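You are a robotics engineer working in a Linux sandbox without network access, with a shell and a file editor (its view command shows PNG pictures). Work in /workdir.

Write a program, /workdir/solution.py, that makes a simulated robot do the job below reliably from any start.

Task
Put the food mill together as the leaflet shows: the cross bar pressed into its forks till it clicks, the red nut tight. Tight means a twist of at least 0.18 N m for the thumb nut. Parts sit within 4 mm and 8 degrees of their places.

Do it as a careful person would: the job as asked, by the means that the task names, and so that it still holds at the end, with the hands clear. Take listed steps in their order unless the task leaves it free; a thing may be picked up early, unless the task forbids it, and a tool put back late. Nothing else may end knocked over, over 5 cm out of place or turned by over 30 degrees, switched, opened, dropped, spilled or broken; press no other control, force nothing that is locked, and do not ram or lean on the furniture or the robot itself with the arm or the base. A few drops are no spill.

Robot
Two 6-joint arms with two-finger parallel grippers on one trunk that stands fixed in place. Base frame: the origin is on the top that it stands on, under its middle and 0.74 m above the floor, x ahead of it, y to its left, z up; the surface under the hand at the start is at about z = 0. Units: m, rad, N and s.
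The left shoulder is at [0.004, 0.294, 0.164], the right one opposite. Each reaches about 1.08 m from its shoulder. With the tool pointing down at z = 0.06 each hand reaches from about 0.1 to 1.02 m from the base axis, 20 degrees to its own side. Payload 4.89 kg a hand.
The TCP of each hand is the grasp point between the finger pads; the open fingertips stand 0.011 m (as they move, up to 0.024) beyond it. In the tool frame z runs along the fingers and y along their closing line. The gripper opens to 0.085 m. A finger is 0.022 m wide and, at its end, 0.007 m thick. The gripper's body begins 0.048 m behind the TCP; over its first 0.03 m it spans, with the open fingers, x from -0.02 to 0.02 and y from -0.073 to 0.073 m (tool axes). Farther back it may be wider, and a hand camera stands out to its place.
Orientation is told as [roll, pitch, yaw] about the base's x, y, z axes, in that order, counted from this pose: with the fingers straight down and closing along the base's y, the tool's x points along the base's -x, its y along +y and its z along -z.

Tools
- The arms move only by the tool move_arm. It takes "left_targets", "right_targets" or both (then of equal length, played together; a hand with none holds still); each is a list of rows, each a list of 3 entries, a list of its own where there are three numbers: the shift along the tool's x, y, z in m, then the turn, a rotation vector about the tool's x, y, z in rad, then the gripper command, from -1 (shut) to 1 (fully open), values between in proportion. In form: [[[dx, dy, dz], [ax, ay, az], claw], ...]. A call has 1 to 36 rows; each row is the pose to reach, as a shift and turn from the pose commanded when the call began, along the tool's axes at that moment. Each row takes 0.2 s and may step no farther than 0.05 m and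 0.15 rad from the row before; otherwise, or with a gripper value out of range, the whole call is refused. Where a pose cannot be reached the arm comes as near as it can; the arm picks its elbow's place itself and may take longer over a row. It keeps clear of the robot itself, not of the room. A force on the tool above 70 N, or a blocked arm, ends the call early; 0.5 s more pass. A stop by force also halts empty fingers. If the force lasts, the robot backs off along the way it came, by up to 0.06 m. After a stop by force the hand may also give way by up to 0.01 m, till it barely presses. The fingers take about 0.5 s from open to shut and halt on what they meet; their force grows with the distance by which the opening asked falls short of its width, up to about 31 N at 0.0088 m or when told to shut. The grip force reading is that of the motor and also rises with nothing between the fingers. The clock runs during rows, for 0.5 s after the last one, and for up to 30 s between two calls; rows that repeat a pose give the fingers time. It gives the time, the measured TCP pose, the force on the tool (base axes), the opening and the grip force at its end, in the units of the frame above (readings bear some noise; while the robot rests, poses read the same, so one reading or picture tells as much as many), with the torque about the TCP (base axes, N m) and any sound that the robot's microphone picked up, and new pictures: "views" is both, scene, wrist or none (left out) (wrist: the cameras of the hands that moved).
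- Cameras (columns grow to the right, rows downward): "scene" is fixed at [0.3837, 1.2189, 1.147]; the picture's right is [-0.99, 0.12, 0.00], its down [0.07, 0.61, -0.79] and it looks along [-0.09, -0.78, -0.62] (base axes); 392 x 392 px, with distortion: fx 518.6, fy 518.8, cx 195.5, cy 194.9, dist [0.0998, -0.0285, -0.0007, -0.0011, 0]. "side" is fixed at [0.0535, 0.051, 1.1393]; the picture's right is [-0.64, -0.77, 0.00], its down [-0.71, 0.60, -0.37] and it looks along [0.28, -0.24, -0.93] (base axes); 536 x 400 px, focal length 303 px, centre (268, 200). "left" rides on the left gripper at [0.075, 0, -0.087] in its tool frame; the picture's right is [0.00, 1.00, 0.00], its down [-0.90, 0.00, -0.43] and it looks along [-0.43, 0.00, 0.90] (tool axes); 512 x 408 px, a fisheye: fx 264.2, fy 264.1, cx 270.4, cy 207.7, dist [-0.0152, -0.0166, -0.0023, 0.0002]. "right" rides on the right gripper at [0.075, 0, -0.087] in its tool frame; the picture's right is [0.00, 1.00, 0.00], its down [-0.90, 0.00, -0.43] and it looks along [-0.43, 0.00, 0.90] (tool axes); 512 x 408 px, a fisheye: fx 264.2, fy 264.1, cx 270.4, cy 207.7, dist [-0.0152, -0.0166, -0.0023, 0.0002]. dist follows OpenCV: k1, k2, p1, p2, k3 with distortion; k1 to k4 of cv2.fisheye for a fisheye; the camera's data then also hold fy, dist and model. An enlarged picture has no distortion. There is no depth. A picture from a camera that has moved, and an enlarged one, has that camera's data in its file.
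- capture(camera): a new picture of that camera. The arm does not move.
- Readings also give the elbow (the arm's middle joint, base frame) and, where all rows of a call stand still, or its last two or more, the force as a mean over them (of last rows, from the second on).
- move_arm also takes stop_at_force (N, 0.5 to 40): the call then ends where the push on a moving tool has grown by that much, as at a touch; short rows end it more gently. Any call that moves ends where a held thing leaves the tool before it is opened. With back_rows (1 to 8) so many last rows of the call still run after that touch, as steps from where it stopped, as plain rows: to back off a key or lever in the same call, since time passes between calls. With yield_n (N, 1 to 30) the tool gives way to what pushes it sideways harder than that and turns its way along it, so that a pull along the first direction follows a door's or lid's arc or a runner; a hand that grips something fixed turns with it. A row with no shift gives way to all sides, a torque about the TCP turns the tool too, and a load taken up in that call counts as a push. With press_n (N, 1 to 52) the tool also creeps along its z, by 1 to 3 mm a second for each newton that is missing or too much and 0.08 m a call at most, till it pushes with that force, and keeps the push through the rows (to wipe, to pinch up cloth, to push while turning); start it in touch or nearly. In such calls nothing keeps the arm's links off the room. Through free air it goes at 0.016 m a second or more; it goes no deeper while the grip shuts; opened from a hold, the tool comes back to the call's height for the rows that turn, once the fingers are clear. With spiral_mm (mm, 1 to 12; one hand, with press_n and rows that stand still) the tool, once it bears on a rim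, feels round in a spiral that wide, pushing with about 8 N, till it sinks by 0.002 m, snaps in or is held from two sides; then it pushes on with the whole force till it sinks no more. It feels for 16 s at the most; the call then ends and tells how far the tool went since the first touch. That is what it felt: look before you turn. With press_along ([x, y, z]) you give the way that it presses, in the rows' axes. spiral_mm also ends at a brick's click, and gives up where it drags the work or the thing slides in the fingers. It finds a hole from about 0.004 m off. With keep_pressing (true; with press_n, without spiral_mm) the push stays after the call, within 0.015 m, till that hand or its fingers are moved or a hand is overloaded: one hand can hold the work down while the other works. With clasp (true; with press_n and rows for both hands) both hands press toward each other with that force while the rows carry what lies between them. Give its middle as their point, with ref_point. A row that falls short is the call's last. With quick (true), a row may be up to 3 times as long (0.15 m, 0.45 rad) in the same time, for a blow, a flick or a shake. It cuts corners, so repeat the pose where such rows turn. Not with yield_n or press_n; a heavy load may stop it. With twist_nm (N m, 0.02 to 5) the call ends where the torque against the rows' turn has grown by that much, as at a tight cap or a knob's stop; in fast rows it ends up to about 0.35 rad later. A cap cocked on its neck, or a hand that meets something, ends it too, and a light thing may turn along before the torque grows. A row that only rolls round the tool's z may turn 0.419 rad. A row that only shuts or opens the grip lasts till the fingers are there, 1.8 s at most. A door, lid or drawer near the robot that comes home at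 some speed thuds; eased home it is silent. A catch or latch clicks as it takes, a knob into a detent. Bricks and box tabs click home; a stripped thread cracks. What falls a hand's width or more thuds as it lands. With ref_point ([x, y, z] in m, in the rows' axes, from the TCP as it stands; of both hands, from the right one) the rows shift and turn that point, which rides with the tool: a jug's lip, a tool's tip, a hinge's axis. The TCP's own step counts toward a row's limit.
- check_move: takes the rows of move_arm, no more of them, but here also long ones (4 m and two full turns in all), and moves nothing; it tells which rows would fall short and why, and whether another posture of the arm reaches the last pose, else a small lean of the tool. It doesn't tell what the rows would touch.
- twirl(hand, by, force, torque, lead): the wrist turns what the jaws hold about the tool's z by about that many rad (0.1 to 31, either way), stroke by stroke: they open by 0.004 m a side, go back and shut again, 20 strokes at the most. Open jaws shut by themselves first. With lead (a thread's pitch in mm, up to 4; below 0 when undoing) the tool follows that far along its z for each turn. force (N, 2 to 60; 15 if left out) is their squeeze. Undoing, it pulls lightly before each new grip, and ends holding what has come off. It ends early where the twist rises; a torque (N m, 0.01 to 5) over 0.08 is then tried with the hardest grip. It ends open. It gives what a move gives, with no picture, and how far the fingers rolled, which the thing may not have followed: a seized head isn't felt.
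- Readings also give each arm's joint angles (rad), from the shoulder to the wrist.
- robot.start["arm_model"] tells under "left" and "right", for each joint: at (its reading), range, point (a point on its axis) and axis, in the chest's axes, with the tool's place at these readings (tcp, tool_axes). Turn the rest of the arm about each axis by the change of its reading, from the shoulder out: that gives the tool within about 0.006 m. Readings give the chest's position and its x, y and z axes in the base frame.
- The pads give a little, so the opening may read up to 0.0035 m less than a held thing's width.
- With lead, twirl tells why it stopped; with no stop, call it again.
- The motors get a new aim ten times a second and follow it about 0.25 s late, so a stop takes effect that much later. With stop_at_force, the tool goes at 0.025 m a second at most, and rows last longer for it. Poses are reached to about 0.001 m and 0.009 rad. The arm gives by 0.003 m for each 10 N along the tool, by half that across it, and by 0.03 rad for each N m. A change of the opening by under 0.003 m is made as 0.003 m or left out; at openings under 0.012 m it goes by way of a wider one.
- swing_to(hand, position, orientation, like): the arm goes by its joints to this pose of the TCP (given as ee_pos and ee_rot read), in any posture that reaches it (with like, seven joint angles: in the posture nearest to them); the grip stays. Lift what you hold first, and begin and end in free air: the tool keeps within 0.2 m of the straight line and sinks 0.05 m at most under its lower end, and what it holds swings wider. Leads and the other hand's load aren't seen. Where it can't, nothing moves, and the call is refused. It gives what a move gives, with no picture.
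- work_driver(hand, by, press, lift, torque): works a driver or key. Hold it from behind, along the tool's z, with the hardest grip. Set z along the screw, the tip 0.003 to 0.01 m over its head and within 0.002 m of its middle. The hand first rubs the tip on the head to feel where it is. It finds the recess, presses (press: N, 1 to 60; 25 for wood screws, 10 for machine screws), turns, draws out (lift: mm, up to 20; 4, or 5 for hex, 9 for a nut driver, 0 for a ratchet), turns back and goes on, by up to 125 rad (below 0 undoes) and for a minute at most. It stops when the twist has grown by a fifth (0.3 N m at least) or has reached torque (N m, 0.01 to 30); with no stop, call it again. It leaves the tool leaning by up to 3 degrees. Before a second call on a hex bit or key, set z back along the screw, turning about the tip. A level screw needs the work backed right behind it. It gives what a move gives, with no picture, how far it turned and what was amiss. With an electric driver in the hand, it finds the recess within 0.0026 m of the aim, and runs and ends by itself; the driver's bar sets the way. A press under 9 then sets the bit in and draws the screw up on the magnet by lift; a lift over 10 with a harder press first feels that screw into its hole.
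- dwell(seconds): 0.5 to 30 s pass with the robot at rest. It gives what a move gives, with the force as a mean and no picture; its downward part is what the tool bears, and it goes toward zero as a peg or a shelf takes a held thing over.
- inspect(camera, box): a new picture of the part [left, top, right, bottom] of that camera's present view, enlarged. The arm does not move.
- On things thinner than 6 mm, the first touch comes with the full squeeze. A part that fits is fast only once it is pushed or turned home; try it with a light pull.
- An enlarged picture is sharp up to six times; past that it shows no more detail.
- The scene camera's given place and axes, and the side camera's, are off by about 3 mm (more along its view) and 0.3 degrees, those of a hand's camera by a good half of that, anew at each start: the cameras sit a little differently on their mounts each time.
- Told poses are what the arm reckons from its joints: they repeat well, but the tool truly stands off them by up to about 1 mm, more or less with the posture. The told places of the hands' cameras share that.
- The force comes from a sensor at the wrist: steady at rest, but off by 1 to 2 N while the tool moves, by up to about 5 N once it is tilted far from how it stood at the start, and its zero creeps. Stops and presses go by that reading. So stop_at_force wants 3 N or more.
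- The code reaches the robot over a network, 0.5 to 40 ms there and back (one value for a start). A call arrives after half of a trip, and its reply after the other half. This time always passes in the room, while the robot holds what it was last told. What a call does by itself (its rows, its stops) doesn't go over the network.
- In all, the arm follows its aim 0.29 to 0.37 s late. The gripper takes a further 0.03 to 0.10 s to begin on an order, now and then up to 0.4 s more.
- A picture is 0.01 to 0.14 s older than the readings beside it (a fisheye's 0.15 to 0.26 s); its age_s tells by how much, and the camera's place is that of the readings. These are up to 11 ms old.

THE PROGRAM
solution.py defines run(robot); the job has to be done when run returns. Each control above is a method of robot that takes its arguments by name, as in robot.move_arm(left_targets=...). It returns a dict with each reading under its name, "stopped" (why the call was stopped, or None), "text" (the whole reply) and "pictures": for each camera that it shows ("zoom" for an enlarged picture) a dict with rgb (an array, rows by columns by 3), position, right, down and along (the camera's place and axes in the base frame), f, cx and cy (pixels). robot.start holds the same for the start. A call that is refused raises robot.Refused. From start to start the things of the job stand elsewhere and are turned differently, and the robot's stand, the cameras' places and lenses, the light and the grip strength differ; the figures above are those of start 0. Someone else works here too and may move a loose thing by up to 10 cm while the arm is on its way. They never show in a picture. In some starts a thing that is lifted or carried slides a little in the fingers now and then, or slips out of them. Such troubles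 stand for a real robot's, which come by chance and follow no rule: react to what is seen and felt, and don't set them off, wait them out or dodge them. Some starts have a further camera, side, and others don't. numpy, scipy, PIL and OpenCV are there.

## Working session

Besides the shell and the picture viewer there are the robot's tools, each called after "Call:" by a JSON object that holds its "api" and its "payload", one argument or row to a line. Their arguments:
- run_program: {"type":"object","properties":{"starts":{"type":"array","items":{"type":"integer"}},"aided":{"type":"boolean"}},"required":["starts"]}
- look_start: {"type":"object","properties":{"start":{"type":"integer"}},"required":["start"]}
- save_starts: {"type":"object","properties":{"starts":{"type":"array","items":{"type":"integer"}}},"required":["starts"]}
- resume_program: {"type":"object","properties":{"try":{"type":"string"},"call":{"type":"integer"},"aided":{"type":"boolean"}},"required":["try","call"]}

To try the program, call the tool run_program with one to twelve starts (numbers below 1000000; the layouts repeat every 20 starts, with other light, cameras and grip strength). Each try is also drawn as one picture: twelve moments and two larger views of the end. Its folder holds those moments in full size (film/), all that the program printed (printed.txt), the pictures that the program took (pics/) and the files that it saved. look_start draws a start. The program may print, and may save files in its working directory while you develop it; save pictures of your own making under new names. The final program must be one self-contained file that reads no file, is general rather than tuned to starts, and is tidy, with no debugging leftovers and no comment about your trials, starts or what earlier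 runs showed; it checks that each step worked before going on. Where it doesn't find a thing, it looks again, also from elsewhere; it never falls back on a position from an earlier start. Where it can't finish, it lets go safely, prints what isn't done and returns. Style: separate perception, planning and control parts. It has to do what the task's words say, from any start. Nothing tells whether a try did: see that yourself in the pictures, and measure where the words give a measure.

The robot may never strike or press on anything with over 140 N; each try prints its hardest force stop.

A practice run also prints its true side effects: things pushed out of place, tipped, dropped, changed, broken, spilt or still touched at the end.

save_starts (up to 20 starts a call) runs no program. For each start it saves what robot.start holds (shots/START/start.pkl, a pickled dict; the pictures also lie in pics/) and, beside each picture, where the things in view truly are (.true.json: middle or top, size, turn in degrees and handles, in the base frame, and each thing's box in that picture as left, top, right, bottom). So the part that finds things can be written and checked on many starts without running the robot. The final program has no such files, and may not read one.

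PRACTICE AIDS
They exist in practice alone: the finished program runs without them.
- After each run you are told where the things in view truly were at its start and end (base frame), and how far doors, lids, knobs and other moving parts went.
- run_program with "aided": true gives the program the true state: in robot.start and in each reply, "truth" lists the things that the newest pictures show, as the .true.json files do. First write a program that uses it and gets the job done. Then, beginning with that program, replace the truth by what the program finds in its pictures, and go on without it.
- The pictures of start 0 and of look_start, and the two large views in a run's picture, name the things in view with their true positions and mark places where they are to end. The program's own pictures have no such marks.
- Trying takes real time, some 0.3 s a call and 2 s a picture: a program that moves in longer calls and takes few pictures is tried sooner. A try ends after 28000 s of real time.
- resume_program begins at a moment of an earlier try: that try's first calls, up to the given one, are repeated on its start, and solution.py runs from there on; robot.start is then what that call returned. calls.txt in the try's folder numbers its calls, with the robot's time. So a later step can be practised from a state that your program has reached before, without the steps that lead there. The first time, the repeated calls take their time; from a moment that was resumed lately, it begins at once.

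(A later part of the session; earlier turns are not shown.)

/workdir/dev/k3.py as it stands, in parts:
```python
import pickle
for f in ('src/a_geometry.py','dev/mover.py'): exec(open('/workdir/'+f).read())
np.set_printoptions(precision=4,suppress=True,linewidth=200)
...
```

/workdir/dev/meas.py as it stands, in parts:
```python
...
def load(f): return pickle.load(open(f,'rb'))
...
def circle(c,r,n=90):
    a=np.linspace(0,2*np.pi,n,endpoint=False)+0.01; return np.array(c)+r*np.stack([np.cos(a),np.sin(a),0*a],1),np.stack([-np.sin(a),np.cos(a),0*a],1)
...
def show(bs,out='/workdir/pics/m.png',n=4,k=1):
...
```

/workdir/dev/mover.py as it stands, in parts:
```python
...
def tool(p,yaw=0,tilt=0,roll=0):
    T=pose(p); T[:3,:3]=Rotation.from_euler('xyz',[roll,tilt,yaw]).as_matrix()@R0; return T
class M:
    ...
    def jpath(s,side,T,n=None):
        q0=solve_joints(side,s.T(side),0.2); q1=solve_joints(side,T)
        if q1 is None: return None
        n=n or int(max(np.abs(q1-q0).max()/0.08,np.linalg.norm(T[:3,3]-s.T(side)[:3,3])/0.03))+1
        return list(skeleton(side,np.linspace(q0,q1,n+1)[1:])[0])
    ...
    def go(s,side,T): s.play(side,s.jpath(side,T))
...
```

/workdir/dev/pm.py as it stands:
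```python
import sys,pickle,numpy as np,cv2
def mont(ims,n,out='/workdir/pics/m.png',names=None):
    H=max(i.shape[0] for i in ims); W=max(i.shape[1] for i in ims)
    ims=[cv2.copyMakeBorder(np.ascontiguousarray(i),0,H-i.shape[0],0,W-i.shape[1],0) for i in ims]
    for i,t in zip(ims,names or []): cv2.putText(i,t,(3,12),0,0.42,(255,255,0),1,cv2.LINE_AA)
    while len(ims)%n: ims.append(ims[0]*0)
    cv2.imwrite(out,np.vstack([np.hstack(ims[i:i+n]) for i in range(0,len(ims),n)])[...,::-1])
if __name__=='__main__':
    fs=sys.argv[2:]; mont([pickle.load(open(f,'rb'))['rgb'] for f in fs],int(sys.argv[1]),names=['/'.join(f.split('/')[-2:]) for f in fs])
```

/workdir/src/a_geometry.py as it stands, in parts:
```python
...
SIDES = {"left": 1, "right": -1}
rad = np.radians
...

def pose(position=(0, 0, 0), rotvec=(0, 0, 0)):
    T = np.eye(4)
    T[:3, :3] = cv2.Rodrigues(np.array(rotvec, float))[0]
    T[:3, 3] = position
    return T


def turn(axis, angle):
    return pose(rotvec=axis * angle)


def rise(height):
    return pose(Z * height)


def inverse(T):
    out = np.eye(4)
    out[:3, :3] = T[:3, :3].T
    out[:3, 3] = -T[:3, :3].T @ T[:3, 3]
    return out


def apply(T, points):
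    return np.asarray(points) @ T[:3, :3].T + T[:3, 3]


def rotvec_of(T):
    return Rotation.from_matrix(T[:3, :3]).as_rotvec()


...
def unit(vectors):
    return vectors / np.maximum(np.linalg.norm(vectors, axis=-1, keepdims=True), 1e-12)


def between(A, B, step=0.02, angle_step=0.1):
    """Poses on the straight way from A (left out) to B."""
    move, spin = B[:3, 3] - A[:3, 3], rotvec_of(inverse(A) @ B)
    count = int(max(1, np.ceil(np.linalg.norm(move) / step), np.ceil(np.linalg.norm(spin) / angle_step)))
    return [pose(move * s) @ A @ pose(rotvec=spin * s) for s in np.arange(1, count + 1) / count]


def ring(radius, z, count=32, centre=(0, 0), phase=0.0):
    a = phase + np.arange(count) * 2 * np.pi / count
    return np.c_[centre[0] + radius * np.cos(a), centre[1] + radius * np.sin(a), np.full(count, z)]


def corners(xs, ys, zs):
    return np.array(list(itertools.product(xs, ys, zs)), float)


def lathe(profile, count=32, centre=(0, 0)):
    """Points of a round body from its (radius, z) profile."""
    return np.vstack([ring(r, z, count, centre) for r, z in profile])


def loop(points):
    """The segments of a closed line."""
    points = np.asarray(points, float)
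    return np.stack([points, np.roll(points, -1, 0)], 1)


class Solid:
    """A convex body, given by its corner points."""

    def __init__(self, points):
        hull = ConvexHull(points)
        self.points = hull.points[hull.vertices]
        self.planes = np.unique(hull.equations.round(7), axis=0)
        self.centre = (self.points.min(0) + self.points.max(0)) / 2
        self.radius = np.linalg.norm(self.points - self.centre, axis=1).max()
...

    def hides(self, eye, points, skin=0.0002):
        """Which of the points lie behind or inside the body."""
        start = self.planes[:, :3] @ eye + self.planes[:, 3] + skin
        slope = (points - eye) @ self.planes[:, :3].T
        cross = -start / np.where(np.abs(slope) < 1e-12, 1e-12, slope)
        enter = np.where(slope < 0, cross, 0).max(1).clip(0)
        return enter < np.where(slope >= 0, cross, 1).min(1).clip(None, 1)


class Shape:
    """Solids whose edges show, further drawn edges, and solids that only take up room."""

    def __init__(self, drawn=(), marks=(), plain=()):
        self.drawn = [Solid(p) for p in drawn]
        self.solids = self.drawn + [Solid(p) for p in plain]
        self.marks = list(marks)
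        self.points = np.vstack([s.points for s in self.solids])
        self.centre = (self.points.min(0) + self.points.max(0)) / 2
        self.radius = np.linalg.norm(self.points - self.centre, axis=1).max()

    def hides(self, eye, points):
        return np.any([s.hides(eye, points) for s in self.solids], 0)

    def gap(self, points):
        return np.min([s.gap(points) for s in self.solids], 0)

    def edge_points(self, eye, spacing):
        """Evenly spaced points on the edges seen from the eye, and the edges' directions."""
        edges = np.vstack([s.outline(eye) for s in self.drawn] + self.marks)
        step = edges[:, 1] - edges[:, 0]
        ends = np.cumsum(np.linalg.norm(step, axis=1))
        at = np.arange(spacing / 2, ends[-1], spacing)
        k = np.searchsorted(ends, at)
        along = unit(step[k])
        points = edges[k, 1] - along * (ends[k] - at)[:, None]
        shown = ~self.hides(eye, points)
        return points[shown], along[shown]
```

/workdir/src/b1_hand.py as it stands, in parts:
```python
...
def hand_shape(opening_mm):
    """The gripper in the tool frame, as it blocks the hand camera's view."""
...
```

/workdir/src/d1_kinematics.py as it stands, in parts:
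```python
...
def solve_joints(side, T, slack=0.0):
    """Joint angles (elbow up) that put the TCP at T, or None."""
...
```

View /workdir/pics/m.png

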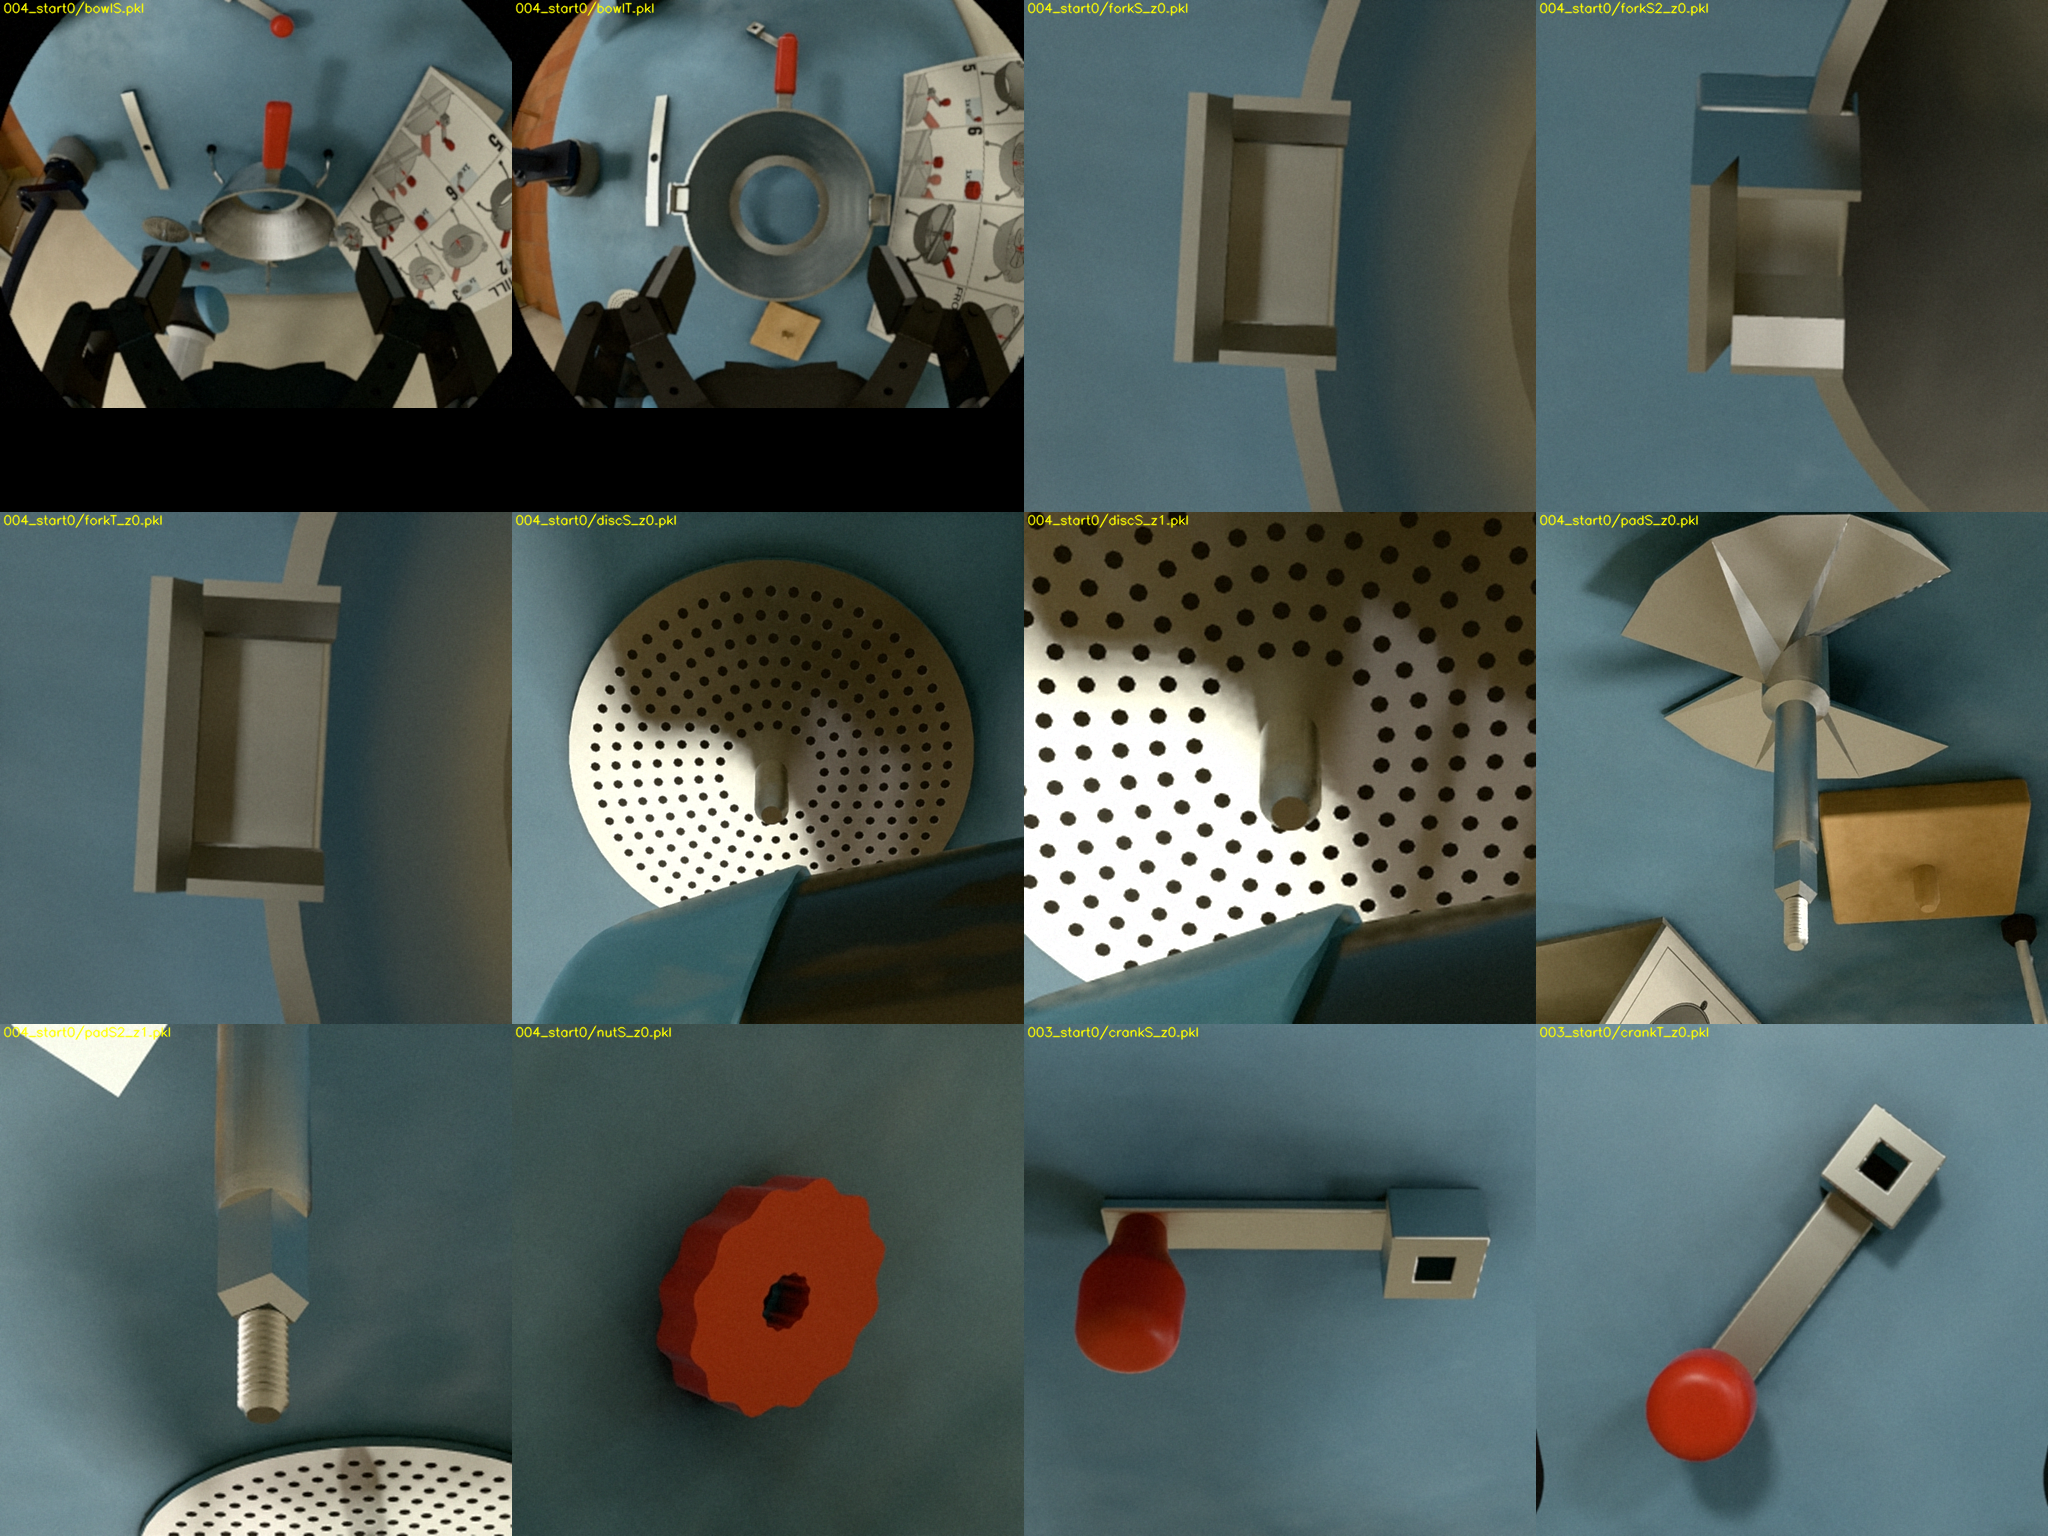

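```bash
cd /workdir; python - <<'E'
s=open('src/a_geometry.py').read()
old=s[s.index("class Shape:"):]
new='''class Shape:
    """Solids whose edges show, further drawn edges, and solids that only take up room."""

    def __init__(self, drawn=(), marks=(), plain=()):
        self.drawn = [Solid(p) for p in drawn]
        self.solids = self.drawn + [Solid(p) for p in plain]
        self.marks = list(marks)
        self.points = np.vstack([s.points for s in self.solids])
        self.centre = (self.points.min(0) + self.points.max(0)) / 2
        self.radius = np.linalg.norm(self.points - self.centre, axis=1).max()

    def hides(self, eye, points, skin=0.0002):
        hidden = np.zeros(len(points), bool)
        near = np.flatnonzero(sight_gap(eye, points, self.centre) < self.radius - skin)
        if len(near):
            hidden[near] = np.any([s.hides(eye, points[near], skin) for s in self.solids], 0)
        return hidden

    def gap(self, points):
        return np.min([s.gap(points) for s in self.solids], 0)

    def edge_points(self, eye, spacing):
        """Evenly spaced points on the edges seen from the eye, and the edges' directions."""
        edges = np.vstack([s.outline(eye) for s in self.drawn] + self.marks)
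        step = edges[:, 1] - edges[:, 0]
        ends = np.cumsum(np.linalg.norm(step, axis=1))
        at = np.arange(spacing / 2, ends[-1], spacing)
        k = np.searchsorted(ends, at)
        along = unit(step[k])
        points = edges[k, 1] - along * (ends[k] - at)[:, None]
        shown = ~self.hides(eye, points)
        return points[shown], along[shown]
'''
s=s.replace(old,new)
s=s.replace('''class Solid:''','''def sight_gap(eye, points, spot):
    """How near the lines from the eye to the points pass by a spot."""
    rays = points - eye
    share = (rays @ (spot - eye) / np.einsum("ij,ij->i", rays, rays)).clip(0, 1)
    return np.linalg.norm(eye - spot + share[:, None] * rays, axis=1)


def segment_gap(a, b, c, d):
    """The distance between the segments ab and cd; all four broadcast."""
    u, v, w = b - a, d - c, a - c
    uu, uv, vv, uw, vw = ((p * q).sum(-1) for p, q in ((u, u), (u, v), (v, v), (u, w), (v, w)))
    s = ((uv * vw - vv * uw) / (uu * vv - uv ** 2 + 1e-12)).clip(0, 1)
    t = ((uv * s + vw) / (vv + 1e-12)).clip(0, 1)
    s = ((uv * t - uw) / (uu + 1e-12)).clip(0, 1)
    return np.linalg.norm(w + s[..., None] * u - t[..., None] * v, axis=-1)


class Solid:''')
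s=s.replace("def hides(self, eye, points, skin=0.0002):\n        \"\"\"Which","def hides(self, eye, points, skin):\n        \"\"\"Which")
open('src/a_geometry.py','w').write(s)
E
cat > src/b2_parts.py <<'E'


# The parts stand on their own z = 0, with their axis (or hole) on z.

def bowl_shape():
    """The forks lie on x, the handle points along y."""
    profile = [(0.05, 0.041), (0.05, 0.0437), (0.066, 0.041), (0.0625, 0.044), (0.0947, 0.115), (0.0985, 0.115)]
    rings = [ring(r, z, 24) for r, z in profile]
    shell = [np.vstack([points[[k, k - 1]] for points in rings[layer]])
             for k in range(24) for layer in (slice(0, 4), slice(2, 6))]
    rims = [loop(ring(r, z, 48)) for r, z in ((0.05, 0.044), (0.0622, 0.0445), (0.0947, 0.115), (0.0985, 0.115))]
    cheek = np.vstack([corners((0.091, 0.104), (0.0134, 0.015), [0.128]),
                       corners((0.091, 0.104), (0.0104, 0.015), (0.116, 0.122))])
    end = np.vstack([corners((0.107, 0.109), (-0.015, 0.015), [0.128]),
                     corners((0.104, 0.109), (-0.015, 0.015), (0.116, 0.122))])
    forks = [p * (sx, sy, 1) for p, flips in ((cheek, (1, -1)), (end, (1,))) for sx in (1, -1) for sy in flips]
    handle = corners((-0.011, 0.011), (0.12, 0.2), (0.101, 0.115))
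    neck = corners((-0.008, 0.008), (0.097, 0.12), (0.106, 0.11))
    leg = np.vstack([ring(0.008, 0, 8, (0.11, 0)), ring(0.008, 0.012, 8, (0.11, 0)), ring(0.004, 0.075, 8, (0.082, 0))])
    legs = [apply(turn(Z, rad(a)), leg) for a in (30, 150, 270)]
    return Shape(forks + [handle], rims, shell + legs + [neck])


def disc_shape():
    pin = lathe([(0.005, 0.003), (0.005, 0.0235), (0.0035, 0.027)])
    return Shape([pin], [loop(ring(0.061, 0.003, 48))], [lathe([(0.061, 0), (0.061, 0.003)], 24)])


def paddle_shape():
    a = rad(np.arange(0, 121, 20))
    rim = np.c_[0.056 * np.cos(a), 0.056 * np.sin(a), np.linspace(0.003, 0.025, 7)]
    root = rim * (0.17, 0.17, 1)
    line = np.vstack([root[0], rim, root[-1]])
    plates = [np.vstack([rim[k:k + 3], root[k:k + 3]]) for k in (0, 2, 4)]
    plates = [np.vstack([p - 0.0008 * Z, p - 0.003 * Z]) for p in plates]
    hub = lathe([(0.0095, 0), (0.0095, 0.028), (0.006, 0.031)])
    shaft = lathe([(0.006, 0.03), (0.006, 0.083)])
    square = np.vstack([corners((-0.0042, 0.0042), (-0.0042, 0.0042), (0.083, 0.097)),
                        corners((-0.003, 0.003), (-0.003, 0.003), [0.099])])
    thread = lathe([(0.003, 0.099), (0.003, 0.111), (0.002, 0.112)])
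    return Shape([hub, shaft, square, thread], [loop(line)[:-1] * (s, s, 1) for s in (1, -1)],
                 [p * (s, s, 1) for p in plates for s in (1, -1)])


def bar_shape():
    body = corners((-0.1035, 0.1035), (-0.01, 0.01), (0, 0.01))
    return Shape([], [loop(body[[1, 3, 7, 5]]), loop(ring(0.007, 0.01))], [body])


def crank_shape():
    """The arm points along y."""
    hub = corners((-0.011, 0.011), (-0.011, 0.011), (0, 0.014))
    arm = corners((-0.0065, 0.0065), (0.011, 0.078), (0, 0.003))
    knob = lathe([(0.008, 0.016), (0.012, 0.023), (0.012, 0.034), (0.01, 0.039), (0.007, 0.04)], centre=(0, 0.07))
    neck = lathe([(0.006, 0.003), (0.006, 0.016)], 12, (0, 0.07))
    hole = ring(0.0045 * np.sqrt(2), 0.014, 4, phase=np.pi / 4)
    return Shape([knob], [loop(hub[[1, 3, 7, 5]]), loop(arm[[1, 3, 7, 5]]), loop(hole)], [hub, arm, neck])


def nut_shape():
    return Shape([lathe([(0.0128, 0), (0.0128, 0.016)])], [loop(ring(0.0033, 0.016))])


def stand_shape():
    return Shape([corners((-0.04, 0.04), (-0.04, 0.04), (0, 0.014))], [], [lathe([(0.005, 0.014), (0.005, 0.032)], 8)])


def leaflet_shape():
    return Shape([np.vstack([corners((-0.21, 0.21), (-0.0965, 0.0965), [0]), corners((-0.21, 0.21), [0], [0.265])])])


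SHAPES = {"bowl": bowl_shape(), "disc": disc_shape(), "paddle": paddle_shape(), "bar": bar_shape(),
          "crank": crank_shape(), "nut": nut_shape(), "stand": stand_shape(), "leaflet": leaflet_shape()}
E
cat > src/c1_view.py <<'E'


# =============================================================================
# Perception
# =============================================================================

class View:
    """A hand camera's picture, with the camera's pose and the pose of the hand that bore it."""

    def __init__(self, picture, hand, opening, mount):
        self.rgb = picture["rgb"]
        self.focal = np.array([picture["f"], picture.get("fy", picture["f"])])
        self.middle = np.array([picture["cx"], picture["cy"]])
        self.fisheye = picture["dist"] if picture.get("model") == "fisheye" else None
        left, _, right = np.linalg.svd(np.c_[picture["right"], picture["down"], picture["along"]])
        self.told = pose(picture["position"])
        self.told[:3, :3] = left @ right
        self.hand, self.fingers, self.mount = hand, hand_shape(round(opening * 1000)), mount

    def camera(self, mount=None):
        """The camera's pose, corrected by the mount's error (a pose in the tool frame)."""
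        return self.hand @ (self.mount if mount is None else mount) @ inverse(self.hand) @ self.told

    @property
    def eye(self):
        return self.camera()[:3, 3]

    def bent(self, angle):
        return angle * np.polyval([*self.fisheye[::-1], 1], angle ** 2)

    def pixels(self, local):
        """Where points of the camera's frame show."""
        if self.fisheye is None:
            scale = 1 / np.maximum(local[..., 2], 1e-3)
        else:
            across = np.hypot(local[..., 0], local[..., 1]) + 1e-9
            scale = self.bent(np.minimum(np.arctan2(across, local[..., 2]), 1.4)) / across
        return local[..., :2] * scale[..., None] * self.focal + self.middle

    def project(self, points):
        return self.pixels(apply(inverse(self.camera()), points))

    def holds(self, pixels, margin=4):
        """Which pixels lie in the lit part of the picture."""
        inside = ((pixels >= margin) & (pixels < np.array(self.rgb.shape[1::-1]) - margin)).all(-1)
        return inside if self.fisheye is None else inside & (np.linalg.norm(pixels - self.middle, axis=-1) < 258)

    def pixel_size(self, point):
        return np.linalg.norm(point - self.eye) / self.focal[0]

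    @functools.cached_property
    def tone(self):
        return cv2.GaussianBlur(np.sqrt(self.rgb.astype(np.float32) / 255), (0, 0), 0.9)

    @functools.cached_property
    def edges(self):
        """For each pixel the edge's doubled angle as a vector, near unit length on a clear edge."""
        gx, gy = (cv2.Sobel(self.tone, cv2.CV_32F, k, 1 - k, scale=1 / 8) for k in (1, 0))
        doubled = np.dstack([(gx * gx - gy * gy).sum(2), (2 * gx * gy).sum(2)])
        size = np.linalg.norm(doubled, axis=2, keepdims=True)
        return doubled / (size + max(4 * self.grain, 0.02) ** 2)

    @functools.cached_property
    def grain(self):
        return float(np.median(np.linalg.norm(np.diff(self.tone, axis=1), axis=2)))


def sample(image, pixels):
    flat = pixels.reshape(-1, pixels.shape[-2], 2).astype(np.float32)
    return cv2.remap(image, flat, None, cv2.INTER_LINEAR).reshape(pixels.shape[:-1] + image.shape[2:])


def hidden(eye, points, things, skin=0.0002):
    """Which points are hidden by any of the things, given as (shape, pose)."""
    out = np.zeros(len(points), bool)
    for shape, T in things:
        out |= shape.hides(apply(inverse(T), eye), apply(inverse(T), points), skin)
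    return out


class Outline:
    """Those edge points of a posed shape that one view can show."""

    def __init__(self, view, shape, T, blockers):
        self.view = view
        self.scale = view.pixel_size(apply(T, shape.centre))
        points, along = shape.edge_points(apply(inverse(T), view.eye), min(3 * self.scale, 0.001))
        world = apply(T, points)
        shown = view.holds(view.project(world)) & ~hidden(view.eye, world, [(view.fingers, view.hand)] + blockers)
        pick = np.flatnonzero(shown)[::max(1, shown.sum() // 300)]
        self.points, self.along = points[pick], along[pick]

    def trace(self, relative):
        """The points' pixels and the edges' normals, for poses of the shape in the camera's frame."""
        rotation = np.swapaxes(relative[..., :3, :3], -1, -2)
        local = self.points @ rotation + relative[..., None, :3, 3]
        pixels = self.view.pixels(local)
        return pixels, unit(self.view.pixels(local + 1e-4 * self.along @ rotation) - pixels)[..., ::-1] * (1, -1)

    def agreement(self, relative, edges):
        pixels, normals = self.trace(relative)
        found = sample(edges, pixels)
        nx, ny = normals[..., 0], normals[..., 1]
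        return found[..., 0] * (nx * nx - ny * ny) + found[..., 1] * 2 * nx * ny

    def match(self, relative, reach):
        """The picture's edges near the points, within reach pixels: places, normals, weights."""
        pixels, normals = self.trace(relative)
        steps = np.arange(-reach - 1, reach + 1.1, 0.5)
        line = pixels[:, None] + steps[:, None] * normals[:, None]
        profile = sum(sample(self.view.tone, line + k * normals[:, None, ::-1] * (1, -1)) for k in (-1.5, 0, 1.5)) / 3
        slope = np.linalg.norm(profile[:, 2:] - profile[:, :-2], axis=2)
        low, peak, high = slope[:, :-2], slope[:, 1:-1], slope[:, 2:]
        clear = peak ** 2 / (peak ** 2 + max(4 * self.view.grain, 0.02) ** 2) * (peak >= low) * (peak >= high)
        rows, best = np.arange(len(pixels)), (clear * np.exp(-(steps[2:-2] / reach) ** 2)).argmax(1)
        a, b, c = low[rows, best], peak[rows, best], high[rows, best]
        offset = steps[2:-2][best] + 0.25 * (a - c) / np.minimum(a - 2 * b + c, -1e-9) * (clear[rows, best] > 0)
        return pixels + offset[:, None] * normals, normals, clear[rows, best]


@dataclass
class Fit:
    pose: np.ndarray
    support: float
    count: int


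def twists(rows):
    """Poses from rows of shift and rotation vector."""
    T = np.tile(np.eye(4), (len(rows), 1, 1))
    T[:, :3, :3], T[:, :3, 3] = Rotation.from_rotvec(rows[:, 3:]).as_matrix(), rows[:, :3]
    return T


def outlines_of(shape, T, views, blockers):
    found = [Outline(view, shape, T, blockers) for view in views]
    return [outline for outline in found if len(outline.points) >= 8]


def search(outlines, placed, extent):
    """The parameters (in units of their spread) that lay the outlines best on the pictures' edges."""
    random = np.random.default_rng(0)
    cloud = random.normal(size=(1200, 6))
    cloud[0] = 0
    for width in 0.5 ** np.arange(2, 7):
        poses, score = placed(cloud), -0.004 * (cloud ** 2).sum(1)
        for outline in outlines:
            blur = float(np.clip(width * extent / outline.scale, 1, 12))
            edges = cv2.GaussianBlur(outline.view.edges, (0, 0), blur) * np.hypot(1, blur / 1.5)
            agreement = outline.agreement(inverse(outline.view.camera()) @ poses, edges)
            score += agreement.clip(-0.2, 1).mean(1) / len(outlines)
        best = cloud[np.argsort(-score)[:25]]
        cloud = np.vstack([best, np.repeat(best, 14, 0) + width * random.normal(size=(350, 6))])
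    return best[0]


def settle(outlines, relative, x, reaches):
    """Draw the outlines onto the nearest edges; relative(view, rows) poses the shape in a camera's frame."""
    for reach in reaches:
        matches = [outline.match(relative(outline.view, x[None])[0], reach) for outline in outlines]
        for _ in range(2):
            stiffness, pull = np.eye(len(x)), -x
            for outline, (places, normals, weights) in zip(outlines, matches):
                pixels, _ = outline.trace(relative(outline.view, np.vstack([x, x + 1e-3 * np.eye(len(x))])))
                miss = ((pixels - places) * normals).sum(2)
                slopes = (miss[1:] - miss[0]) / 1e-3
                weights = 0.2 * weights ** 2 / (1 + (2.5 * miss[0] / reach) ** 2) ** 2
                stiffness += (slopes * weights) @ slopes.T
                pull -= (slopes * weights) @ miss[0]
            x = x + np.linalg.solve(stiffness, pull)
    return x


def fit(shape, guess, views, spread, blockers=(), frame=None):
    """The shape's pose near a guess. The spread (shift, turn) counts in the frame, by default the guess."""
    frame, spread, blockers = guess if frame is None else frame, np.array(spread), list(blockers)

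    def placed(rows):
        return frame @ twists(rows * spread) @ inverse(frame) @ guess

    def relative(view, rows):
        return inverse(view.camera()) @ placed(rows)

    x = np.zeros(6)
    outlines = outlines_of(shape, guess, views, blockers)
    if outlines:
        x = search(outlines, placed, spread[:3].max() + 0.5 * shape.radius * spread[3:].max())
    for reaches in ((4, 3), (3, 2, 2)):
        x = settle(outlines_of(shape, placed(x[None])[0], views, blockers), relative, x, reaches)
    return judge(shape, placed(x[None])[0], views, blockers)


def judge(shape, T, views, blockers):
    """How much of the posed shape's outline the pictures bear out."""
    votes = [o.agreement(inverse(o.view.camera()) @ T, o.view.edges) for o in outlines_of(shape, T, views, blockers)]
    votes = np.concatenate(votes + [[]])
    return Fit(T, float((votes > 0.35).sum() / max(len(votes), 1)), len(votes))


def calibrate(shape, guess, views):
    """The mount's error of the camera that took these views of one thing, and that thing's pose."""
    spread = np.array([0.005, 0.005, 0.0007, 0.001, 0.001, 0.03, 0.002, 0.002, 0.002, 0.003, 0.003, 0.003])
    lens = pose(CAMERA_PLACE)

    def mounts(rows):
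        return lens @ twists(rows[:, 6:] * spread[6:]) @ inverse(lens)

    def placed(rows):
        return guess @ twists(rows[:, :6] * spread[:6])

    def relative(view, rows):
        return np.linalg.inv(view.camera(mounts(rows))) @ placed(rows)

    x = settle(outlines_of(shape, guess, views, []), relative, np.zeros(12), (8, 6, 5, 4, 3, 3, 2, 2, 2))
    return mounts(x[None])[0], placed(x[None])[0]
E
python - <<'E'
s=open('/workdir/src/b1_hand.py').read()
if 'CAMERA_PLACE' not in s:
    s='''

# =============================================================================
# Models of the hand and the things
# =============================================================================

CAMERA_PLACE, CAMERA_AXIS = np.array([0.075, 0, -0.088]), np.array([-0.4304, 0, 0.9026])

'''+s
    open('/workdir/src/b1_hand.py','w').write(s)
E
cat > dev/lib.py <<'E'
import glob,pickle,sys,time,os
sys.path.insert(0,'/workdir/dev')
for f in sorted(glob.glob('/workdir/src/[a-f]*.py')): exec(compile(open(f).read(),f,'exec'))
from pm import mont
np.set_printoptions(precision=4,suppress=True,linewidth=200)
R0=np.diag([-1.,1,-1])
def oldview(f,side='left',opening=None,mount=None,wide=None):
    p=pickle.load(open(f,'rb'))
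    if 'tcp' not in p and os.path.exists(f.rsplit('_z',1)[0]+'.pkl'): q=pickle.load(open(f.rsplit('_z',1)[0]+'.pkl','rb'))
    else: q=p
    if 'tcp' in q:
        H=pose(q['tcp']); H[:3,:3]=q['R']
    else:
        # from the camera
        C=np.eye(4); C[:3,:3]=np.c_[q['right'],q['down'],q['along']]; C[:3,3]=q['position']
        L=np.eye(4); L[:3,:3]=np.c_[Y,np.cross(CAMERA_AXIS,Y),CAMERA_AXIS]; L[:3,3]=CAMERA_PLACE
        H=C@inverse(L); u,_,v=np.linalg.svd(H[:3,:3]); H[:3,:3]=u@v
    v=View(p,H,opening if opening is not None else p.get('opening',0.085),np.eye(4) if mount is None else mount); v.src=p; v.name=f
    return v
NAMES={'food mill bowl':'bowl','sieve disc':'disc','paddle':'paddle','mill crank':'crank','cross bar':'bar','thumb nut':'nut','leaflet':'leaflet'}
def truths(lst):
    out={}
    for t in lst:
        n=NAMES.get(t['name'],'stand' if 'stand' in t['name'] else None)
        if n is None: continue
        T=pose([*t['centre'][:2],t['foot_top_z'][0]],Z*rad(t['yaw']))
        if n=='bowl': T=T@pose(-0.045*Y)
        if n=='crank': T=T@pose(-0.036*Y)
        out[n]=T
    return out
def overlay(view,items,blockers=(),k=1,crop=None,col=(255,0,255)):
    im=cv2.resize(view.rgb,None,fx=k,fy=k,interpolation=cv2.INTER_CUBIC)
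    for shape,T in items:
        o=Outline(view,shape,T,list(blockers))
        if not len(o.points): continue
        px,_=o.trace(inverse(view.camera())@T); ag=o.agreement(inverse(view.camera())@T,view.edges)
        for u,a in zip((px+0.5)*k-0.5,ag): cv2.circle(im,(int(round(u[0]*16)),int(round(u[1]*16))),14,(0,255,0) if a>0.35 else col,-1,cv2.LINE_AA,4)
    return im
def pr(T): return 'p=%s r=%s'%(np.round(T[:3,3]*1e3,1),np.round(np.degrees(rotvec_of(T)),1))
E
cat > dev/t5.py <<'E'
from lib import *
import json
tr={}
for f in glob.glob('/workdir/shots/0/pics/*.true.json'): tr.update(truths(json.load(open(f))['things']))
print(tr.keys())
D='/workdir/runs/004_start0/';D3='/workdir/runs/003_start0/'
ims=[];nm=[]
for n,fs in (('bowl',[D+'bowlT',D+'bowlS',D+'forkS2_z0',D+'forkT_z0']),('disc',[D+'discS_z0',D+'discS_z1']),('paddle',[D+'padS_z0',D+'padS2_z1',D+'padT_z0']),('nut',[D+'nutS_z0']),('crank',[D3+'crankS_z0',D3+'crankT_z0'])):
    for f in fs:
        v=oldview(f+'.pkl'); t=time.time()
        r=fit(SHAPES[n],tr[n],[v],[0.004,0.004,0.002,0.005,0.005,0.1])
        print(n,f[-10:],pr(inverse(tr[n])@r.pose),round(r.support,2),r.count,round(time.time()-t,2),v.grain)
        ims.append(overlay(v,[(SHAPES[n],r.pose)]))
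mont(ims,4)
E
cd dev; python t5.py
```

```text
dict_keys(['bowl', 'disc', 'paddle', 'crank', 'bar', 'nut', 'leaflet'])
bowl art0/bowlT p=[-1.2  1.5 -0.1] r=[0.  0.  0.1] 0.82 329 0.21 0.006466575898230076
bowl art0/bowlS p=[-1.3  1.2 -0.5] r=[ 0.   0.  -0.1] 0.74 331 0.21 0.00637079356238246
bowl /forkS2_z0 p=[-0.5  1.3  0.2] r=[-0.1  0.  -0.1] 0.72 342 0.32 0.00330642843618989
bowl 0/forkT_z0 p=[0.1 1.  0.4] r=[ 0.  -0.1 -0. ] 0.7 362 0.31 0.0033020651899278164
disc 0/discS_z0 p=[0.9 2.4 3.5] r=[ 0.   0.  -7.4] 0.71 515 0.16 0.005573766306042671
disc 0/discS_z1 p=[0.8 1.5 2.1] r=[-0.2  0.2  0.3] 0.53 301 0.11 0.004993665963411331
paddle t0/padS_z0 p=[-1.4 -1.8  2. ] r=[ 0.  -0.   0.7] 0.72 407 0.13 0.004121140111237764
paddle 0/padS2_z1 p=[-1.1  0.6  1.1] r=[ 0.2 -0.1 -0.1] 0.52 312 0.13 0.003699191380292177
paddle t0/padT_z0 p=[ 0.3 -0.2  1.9] r=[ 0.1 -0.   0.4] 0.83 441 0.14 0.0038941004313528538
nut t0/nutS_z0 p=[ 1.6 -1.7  0.8] r=[0.  0.  0.9] 0.56 280 0.1 0.004146556835621595
crank /crankS_z0 p=[-4.7 -0.1 -2.1] r=[-0.1  0.1 -2. ] 0.82 549 0.16 0.0030179391615092754
crank /crankT_z0 p=[-0.4  0.1 -2.4] r=[0.  0.1 0.2] 0.89 475 0.14 0.002742496319115162
```

View /workdir/pics/m.png

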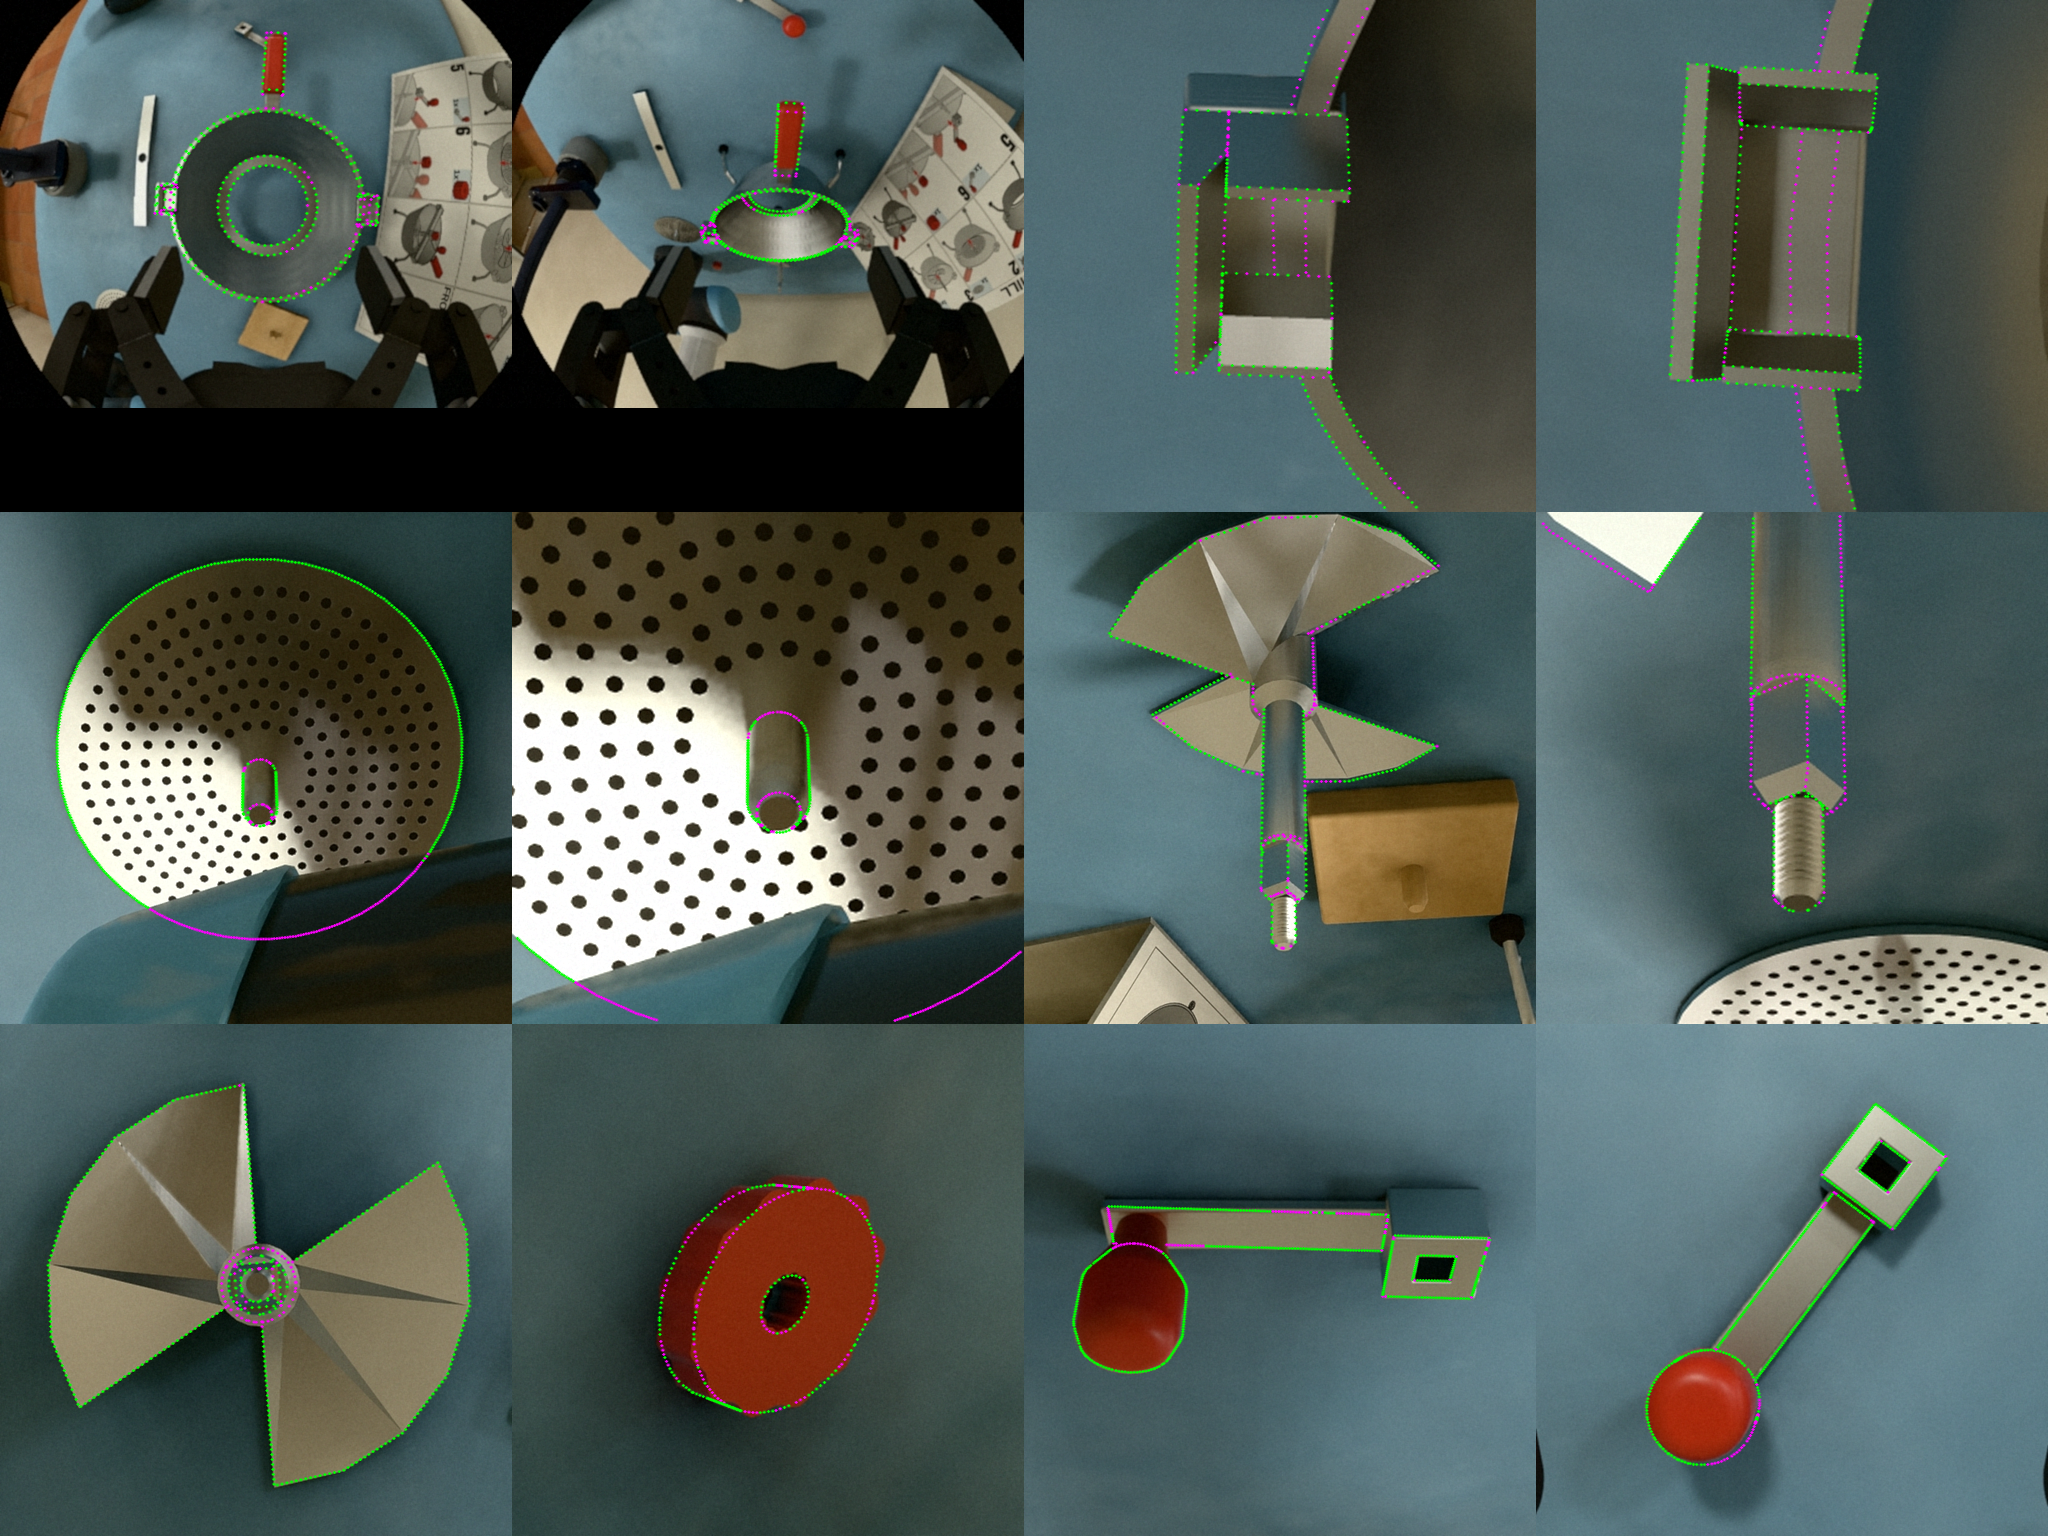

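```bash
cd /workdir; cat src/a_geometry.py src/b1_hand.py src/d1_kinematics.py dev/mover.py > solution.py; cat >> solution.py <<'E'
NAMES={'food mill bowl':'bowl','sieve disc':'disc','paddle':'paddle','mill crank':'crank','cross bar':'bar','thumb nut':'nut','leaflet':'leaflet'}
def proj(p,P):
    P=np.array(P)-p['position']; x,y,z=P@p['right'],P@p['down'],P@p['along']; r=np.hypot(x,y); t=np.arctan2(r,z); k=p['dist']
    s=t*(1+k[0]*t*t+k[1]*t**4)/r; return np.array([p['cx']+p['f']*x*s,p['cy']+p['f']*y*s])
def run(robot):
    m=M(robot)
    tr={NAMES.get(t['name']):t for t in robot.start['truth']}
    print({k:(t['centre'],t['yaw']) for k,t in tr.items()})
    for side,s in SIDES.items():
        T=m.T(side); T[2,3]=0.42; m.line(side,T); m.go(side,tool((0.33,0.40*s,0.42)))
    for name,zs,h in (('crank',[(0.015,0.06)],0.15),('nut',[(0.008,0.025)],0.14),('paddle',[(0.04,0.075),(0.095,0.025)],0.19),('disc',[(0.003,0.07),(0.015,0.025)],0.15),('bar',[(0.01,0.03)],0.15)):
        c=np.array(tr[name]['centre']); side='left' if c[1]>0 else 'right'; s=SIDES[side]
        for i,yaw in enumerate(rad([-135,-70,0,70,135])):
            e=np.array([np.cos(yaw),np.sin(yaw),0])
            T=tool(c*(1,1,0)+Z*h-0.02*e,yaw); 
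            if solve_joints(side,T) is None: print(name,i,'no ik'); continue
            up=rise(0.36-h)@T
            m.go(side,up)
            txt=robot.check_move(**{side+'_targets':m.rows(side,between(m.T(side),T,0.04))})['text']
            if 'every row is in reach' not in txt: print(name,i,txt[:100]); continue
            m.line(side,T)
            def save(p,n):
                p['tcp']=m.T(side)[:3,3]; p['R']=m.T(side)[:3,:3]; p['cam']=side; pickle.dump(p,open(n+'.pkl','wb'))
            p=robot.capture(camera=side)['pictures'][side]; save(p,f'{name}{i}')
            for j,(z,r) in enumerate(zs):
                P=c*(1,1,0)+Z*z; u=proj(p,P); w=max(43,r/np.linalg.norm(P-p['position'])*p['f'])
                box=[int(max(0,u[0]-w)),int(max(0,u[1]-w)),int(min(512,u[0]+w)),int(min(408,u[1]+w))]
                save(robot.inspect(camera=side,box=box)['pictures']['zoom'],f'{name}{i}_z{j}')
            m.line(side,up)
        m.go(side,tool((0.33,0.40*s,0.42)))
E
```

```text
(no output)
```

Call:
{"api": "run_program", "payload": {
  "starts": [1],
  "aided": true
}}

```text
start 1: the program crashed; ended at 64 s after 38 calls; force stops 0; side effects: none; picture: runs/020_start1/film.png
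truly, at the start (base frame, m): food mill bowl middle [0.397, 0.16, 0.064], turned 3.0 degrees; sieve disc middle [0.258, -0.101, 0.014], turned -100.0 degrees; paddle middle [0.331, -0.266, 0.056], turned 23.0 degrees; mill crank middle [0.406, 0.417, 0.02], turned -3.0 degrees; cross bar middle [0.202, 0.234, 0.005], turned -73.0 degrees; thumb nut middle [0.203, 0.087, 0.008], turned 47.0 degrees; leaflet middle [0.656, 0.236, 0.133], turned -98.0 degrees; paddle stand middle [0.485, -0.1, 0.016], turned -90.0 degrees
truly, at the end (base frame, m): food mill bowl middle [0.397, 0.16, 0.064], turned 3.0 degrees; sieve disc middle [0.258, -0.101, 0.014], turned -100.0 degrees; paddle middle [0.331, -0.266, 0.056], turned 23.0 degrees; mill crank middle [0.406, 0.417, 0.02], turned -3.0 degrees; cross bar middle [0.202, 0.234, 0.005], turned -73.0 degrees; thumb nut middle [0.203, 0.087, 0.008], turned 47.0 degrees
{'bowl': ([0.397, 0.16, 0.064], 3.0), 'disc': ([0.258, -0.101, 0.014], -100.0), 'paddle': ([0.331, -0.266, 0.056], 23.0), 'crank': ([0.406, 0.417, 0.02], -3.0), 'bar': ([0.202, 0.234, 0.005], -73.0), 'nut': ([0.203, 0.087, 0.008], 47.0), 'leaflet': ([0.656, 0.236, 0.133], -98.0), None: ([0.485, -0.1, 0.016], -90.0)}
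Traceback (most recent call last):
  File "solution.py", line 335, in run
    m.go(side,up)
    ~~~~^^^^^^^^^
  File "solution.py", line 312, in go
    def go(s,side,T): s.play(side,s.jpath(side,T))
                      ~~~~~~^^^^^^^^^^^^^^^^^^^^^^
  File "solution.py", line 310, in play
    s.last=s.robot.move_arm(**{side+'_targets':s.rows(side,ch)},**kw)
           ~~~~~~~~~~~~~~~~^^^^^^^^^^^^^^^^^^^^^^^^^^^^^^^^^^^^^^^^^^
Refused: row 1 steps farther than a row can; nothing moved
```

```bash
cd /workdir; sed -i 's#max()/0.08#max()/0.05#' dev/mover.py solution.py
```

```text
(no output)
```

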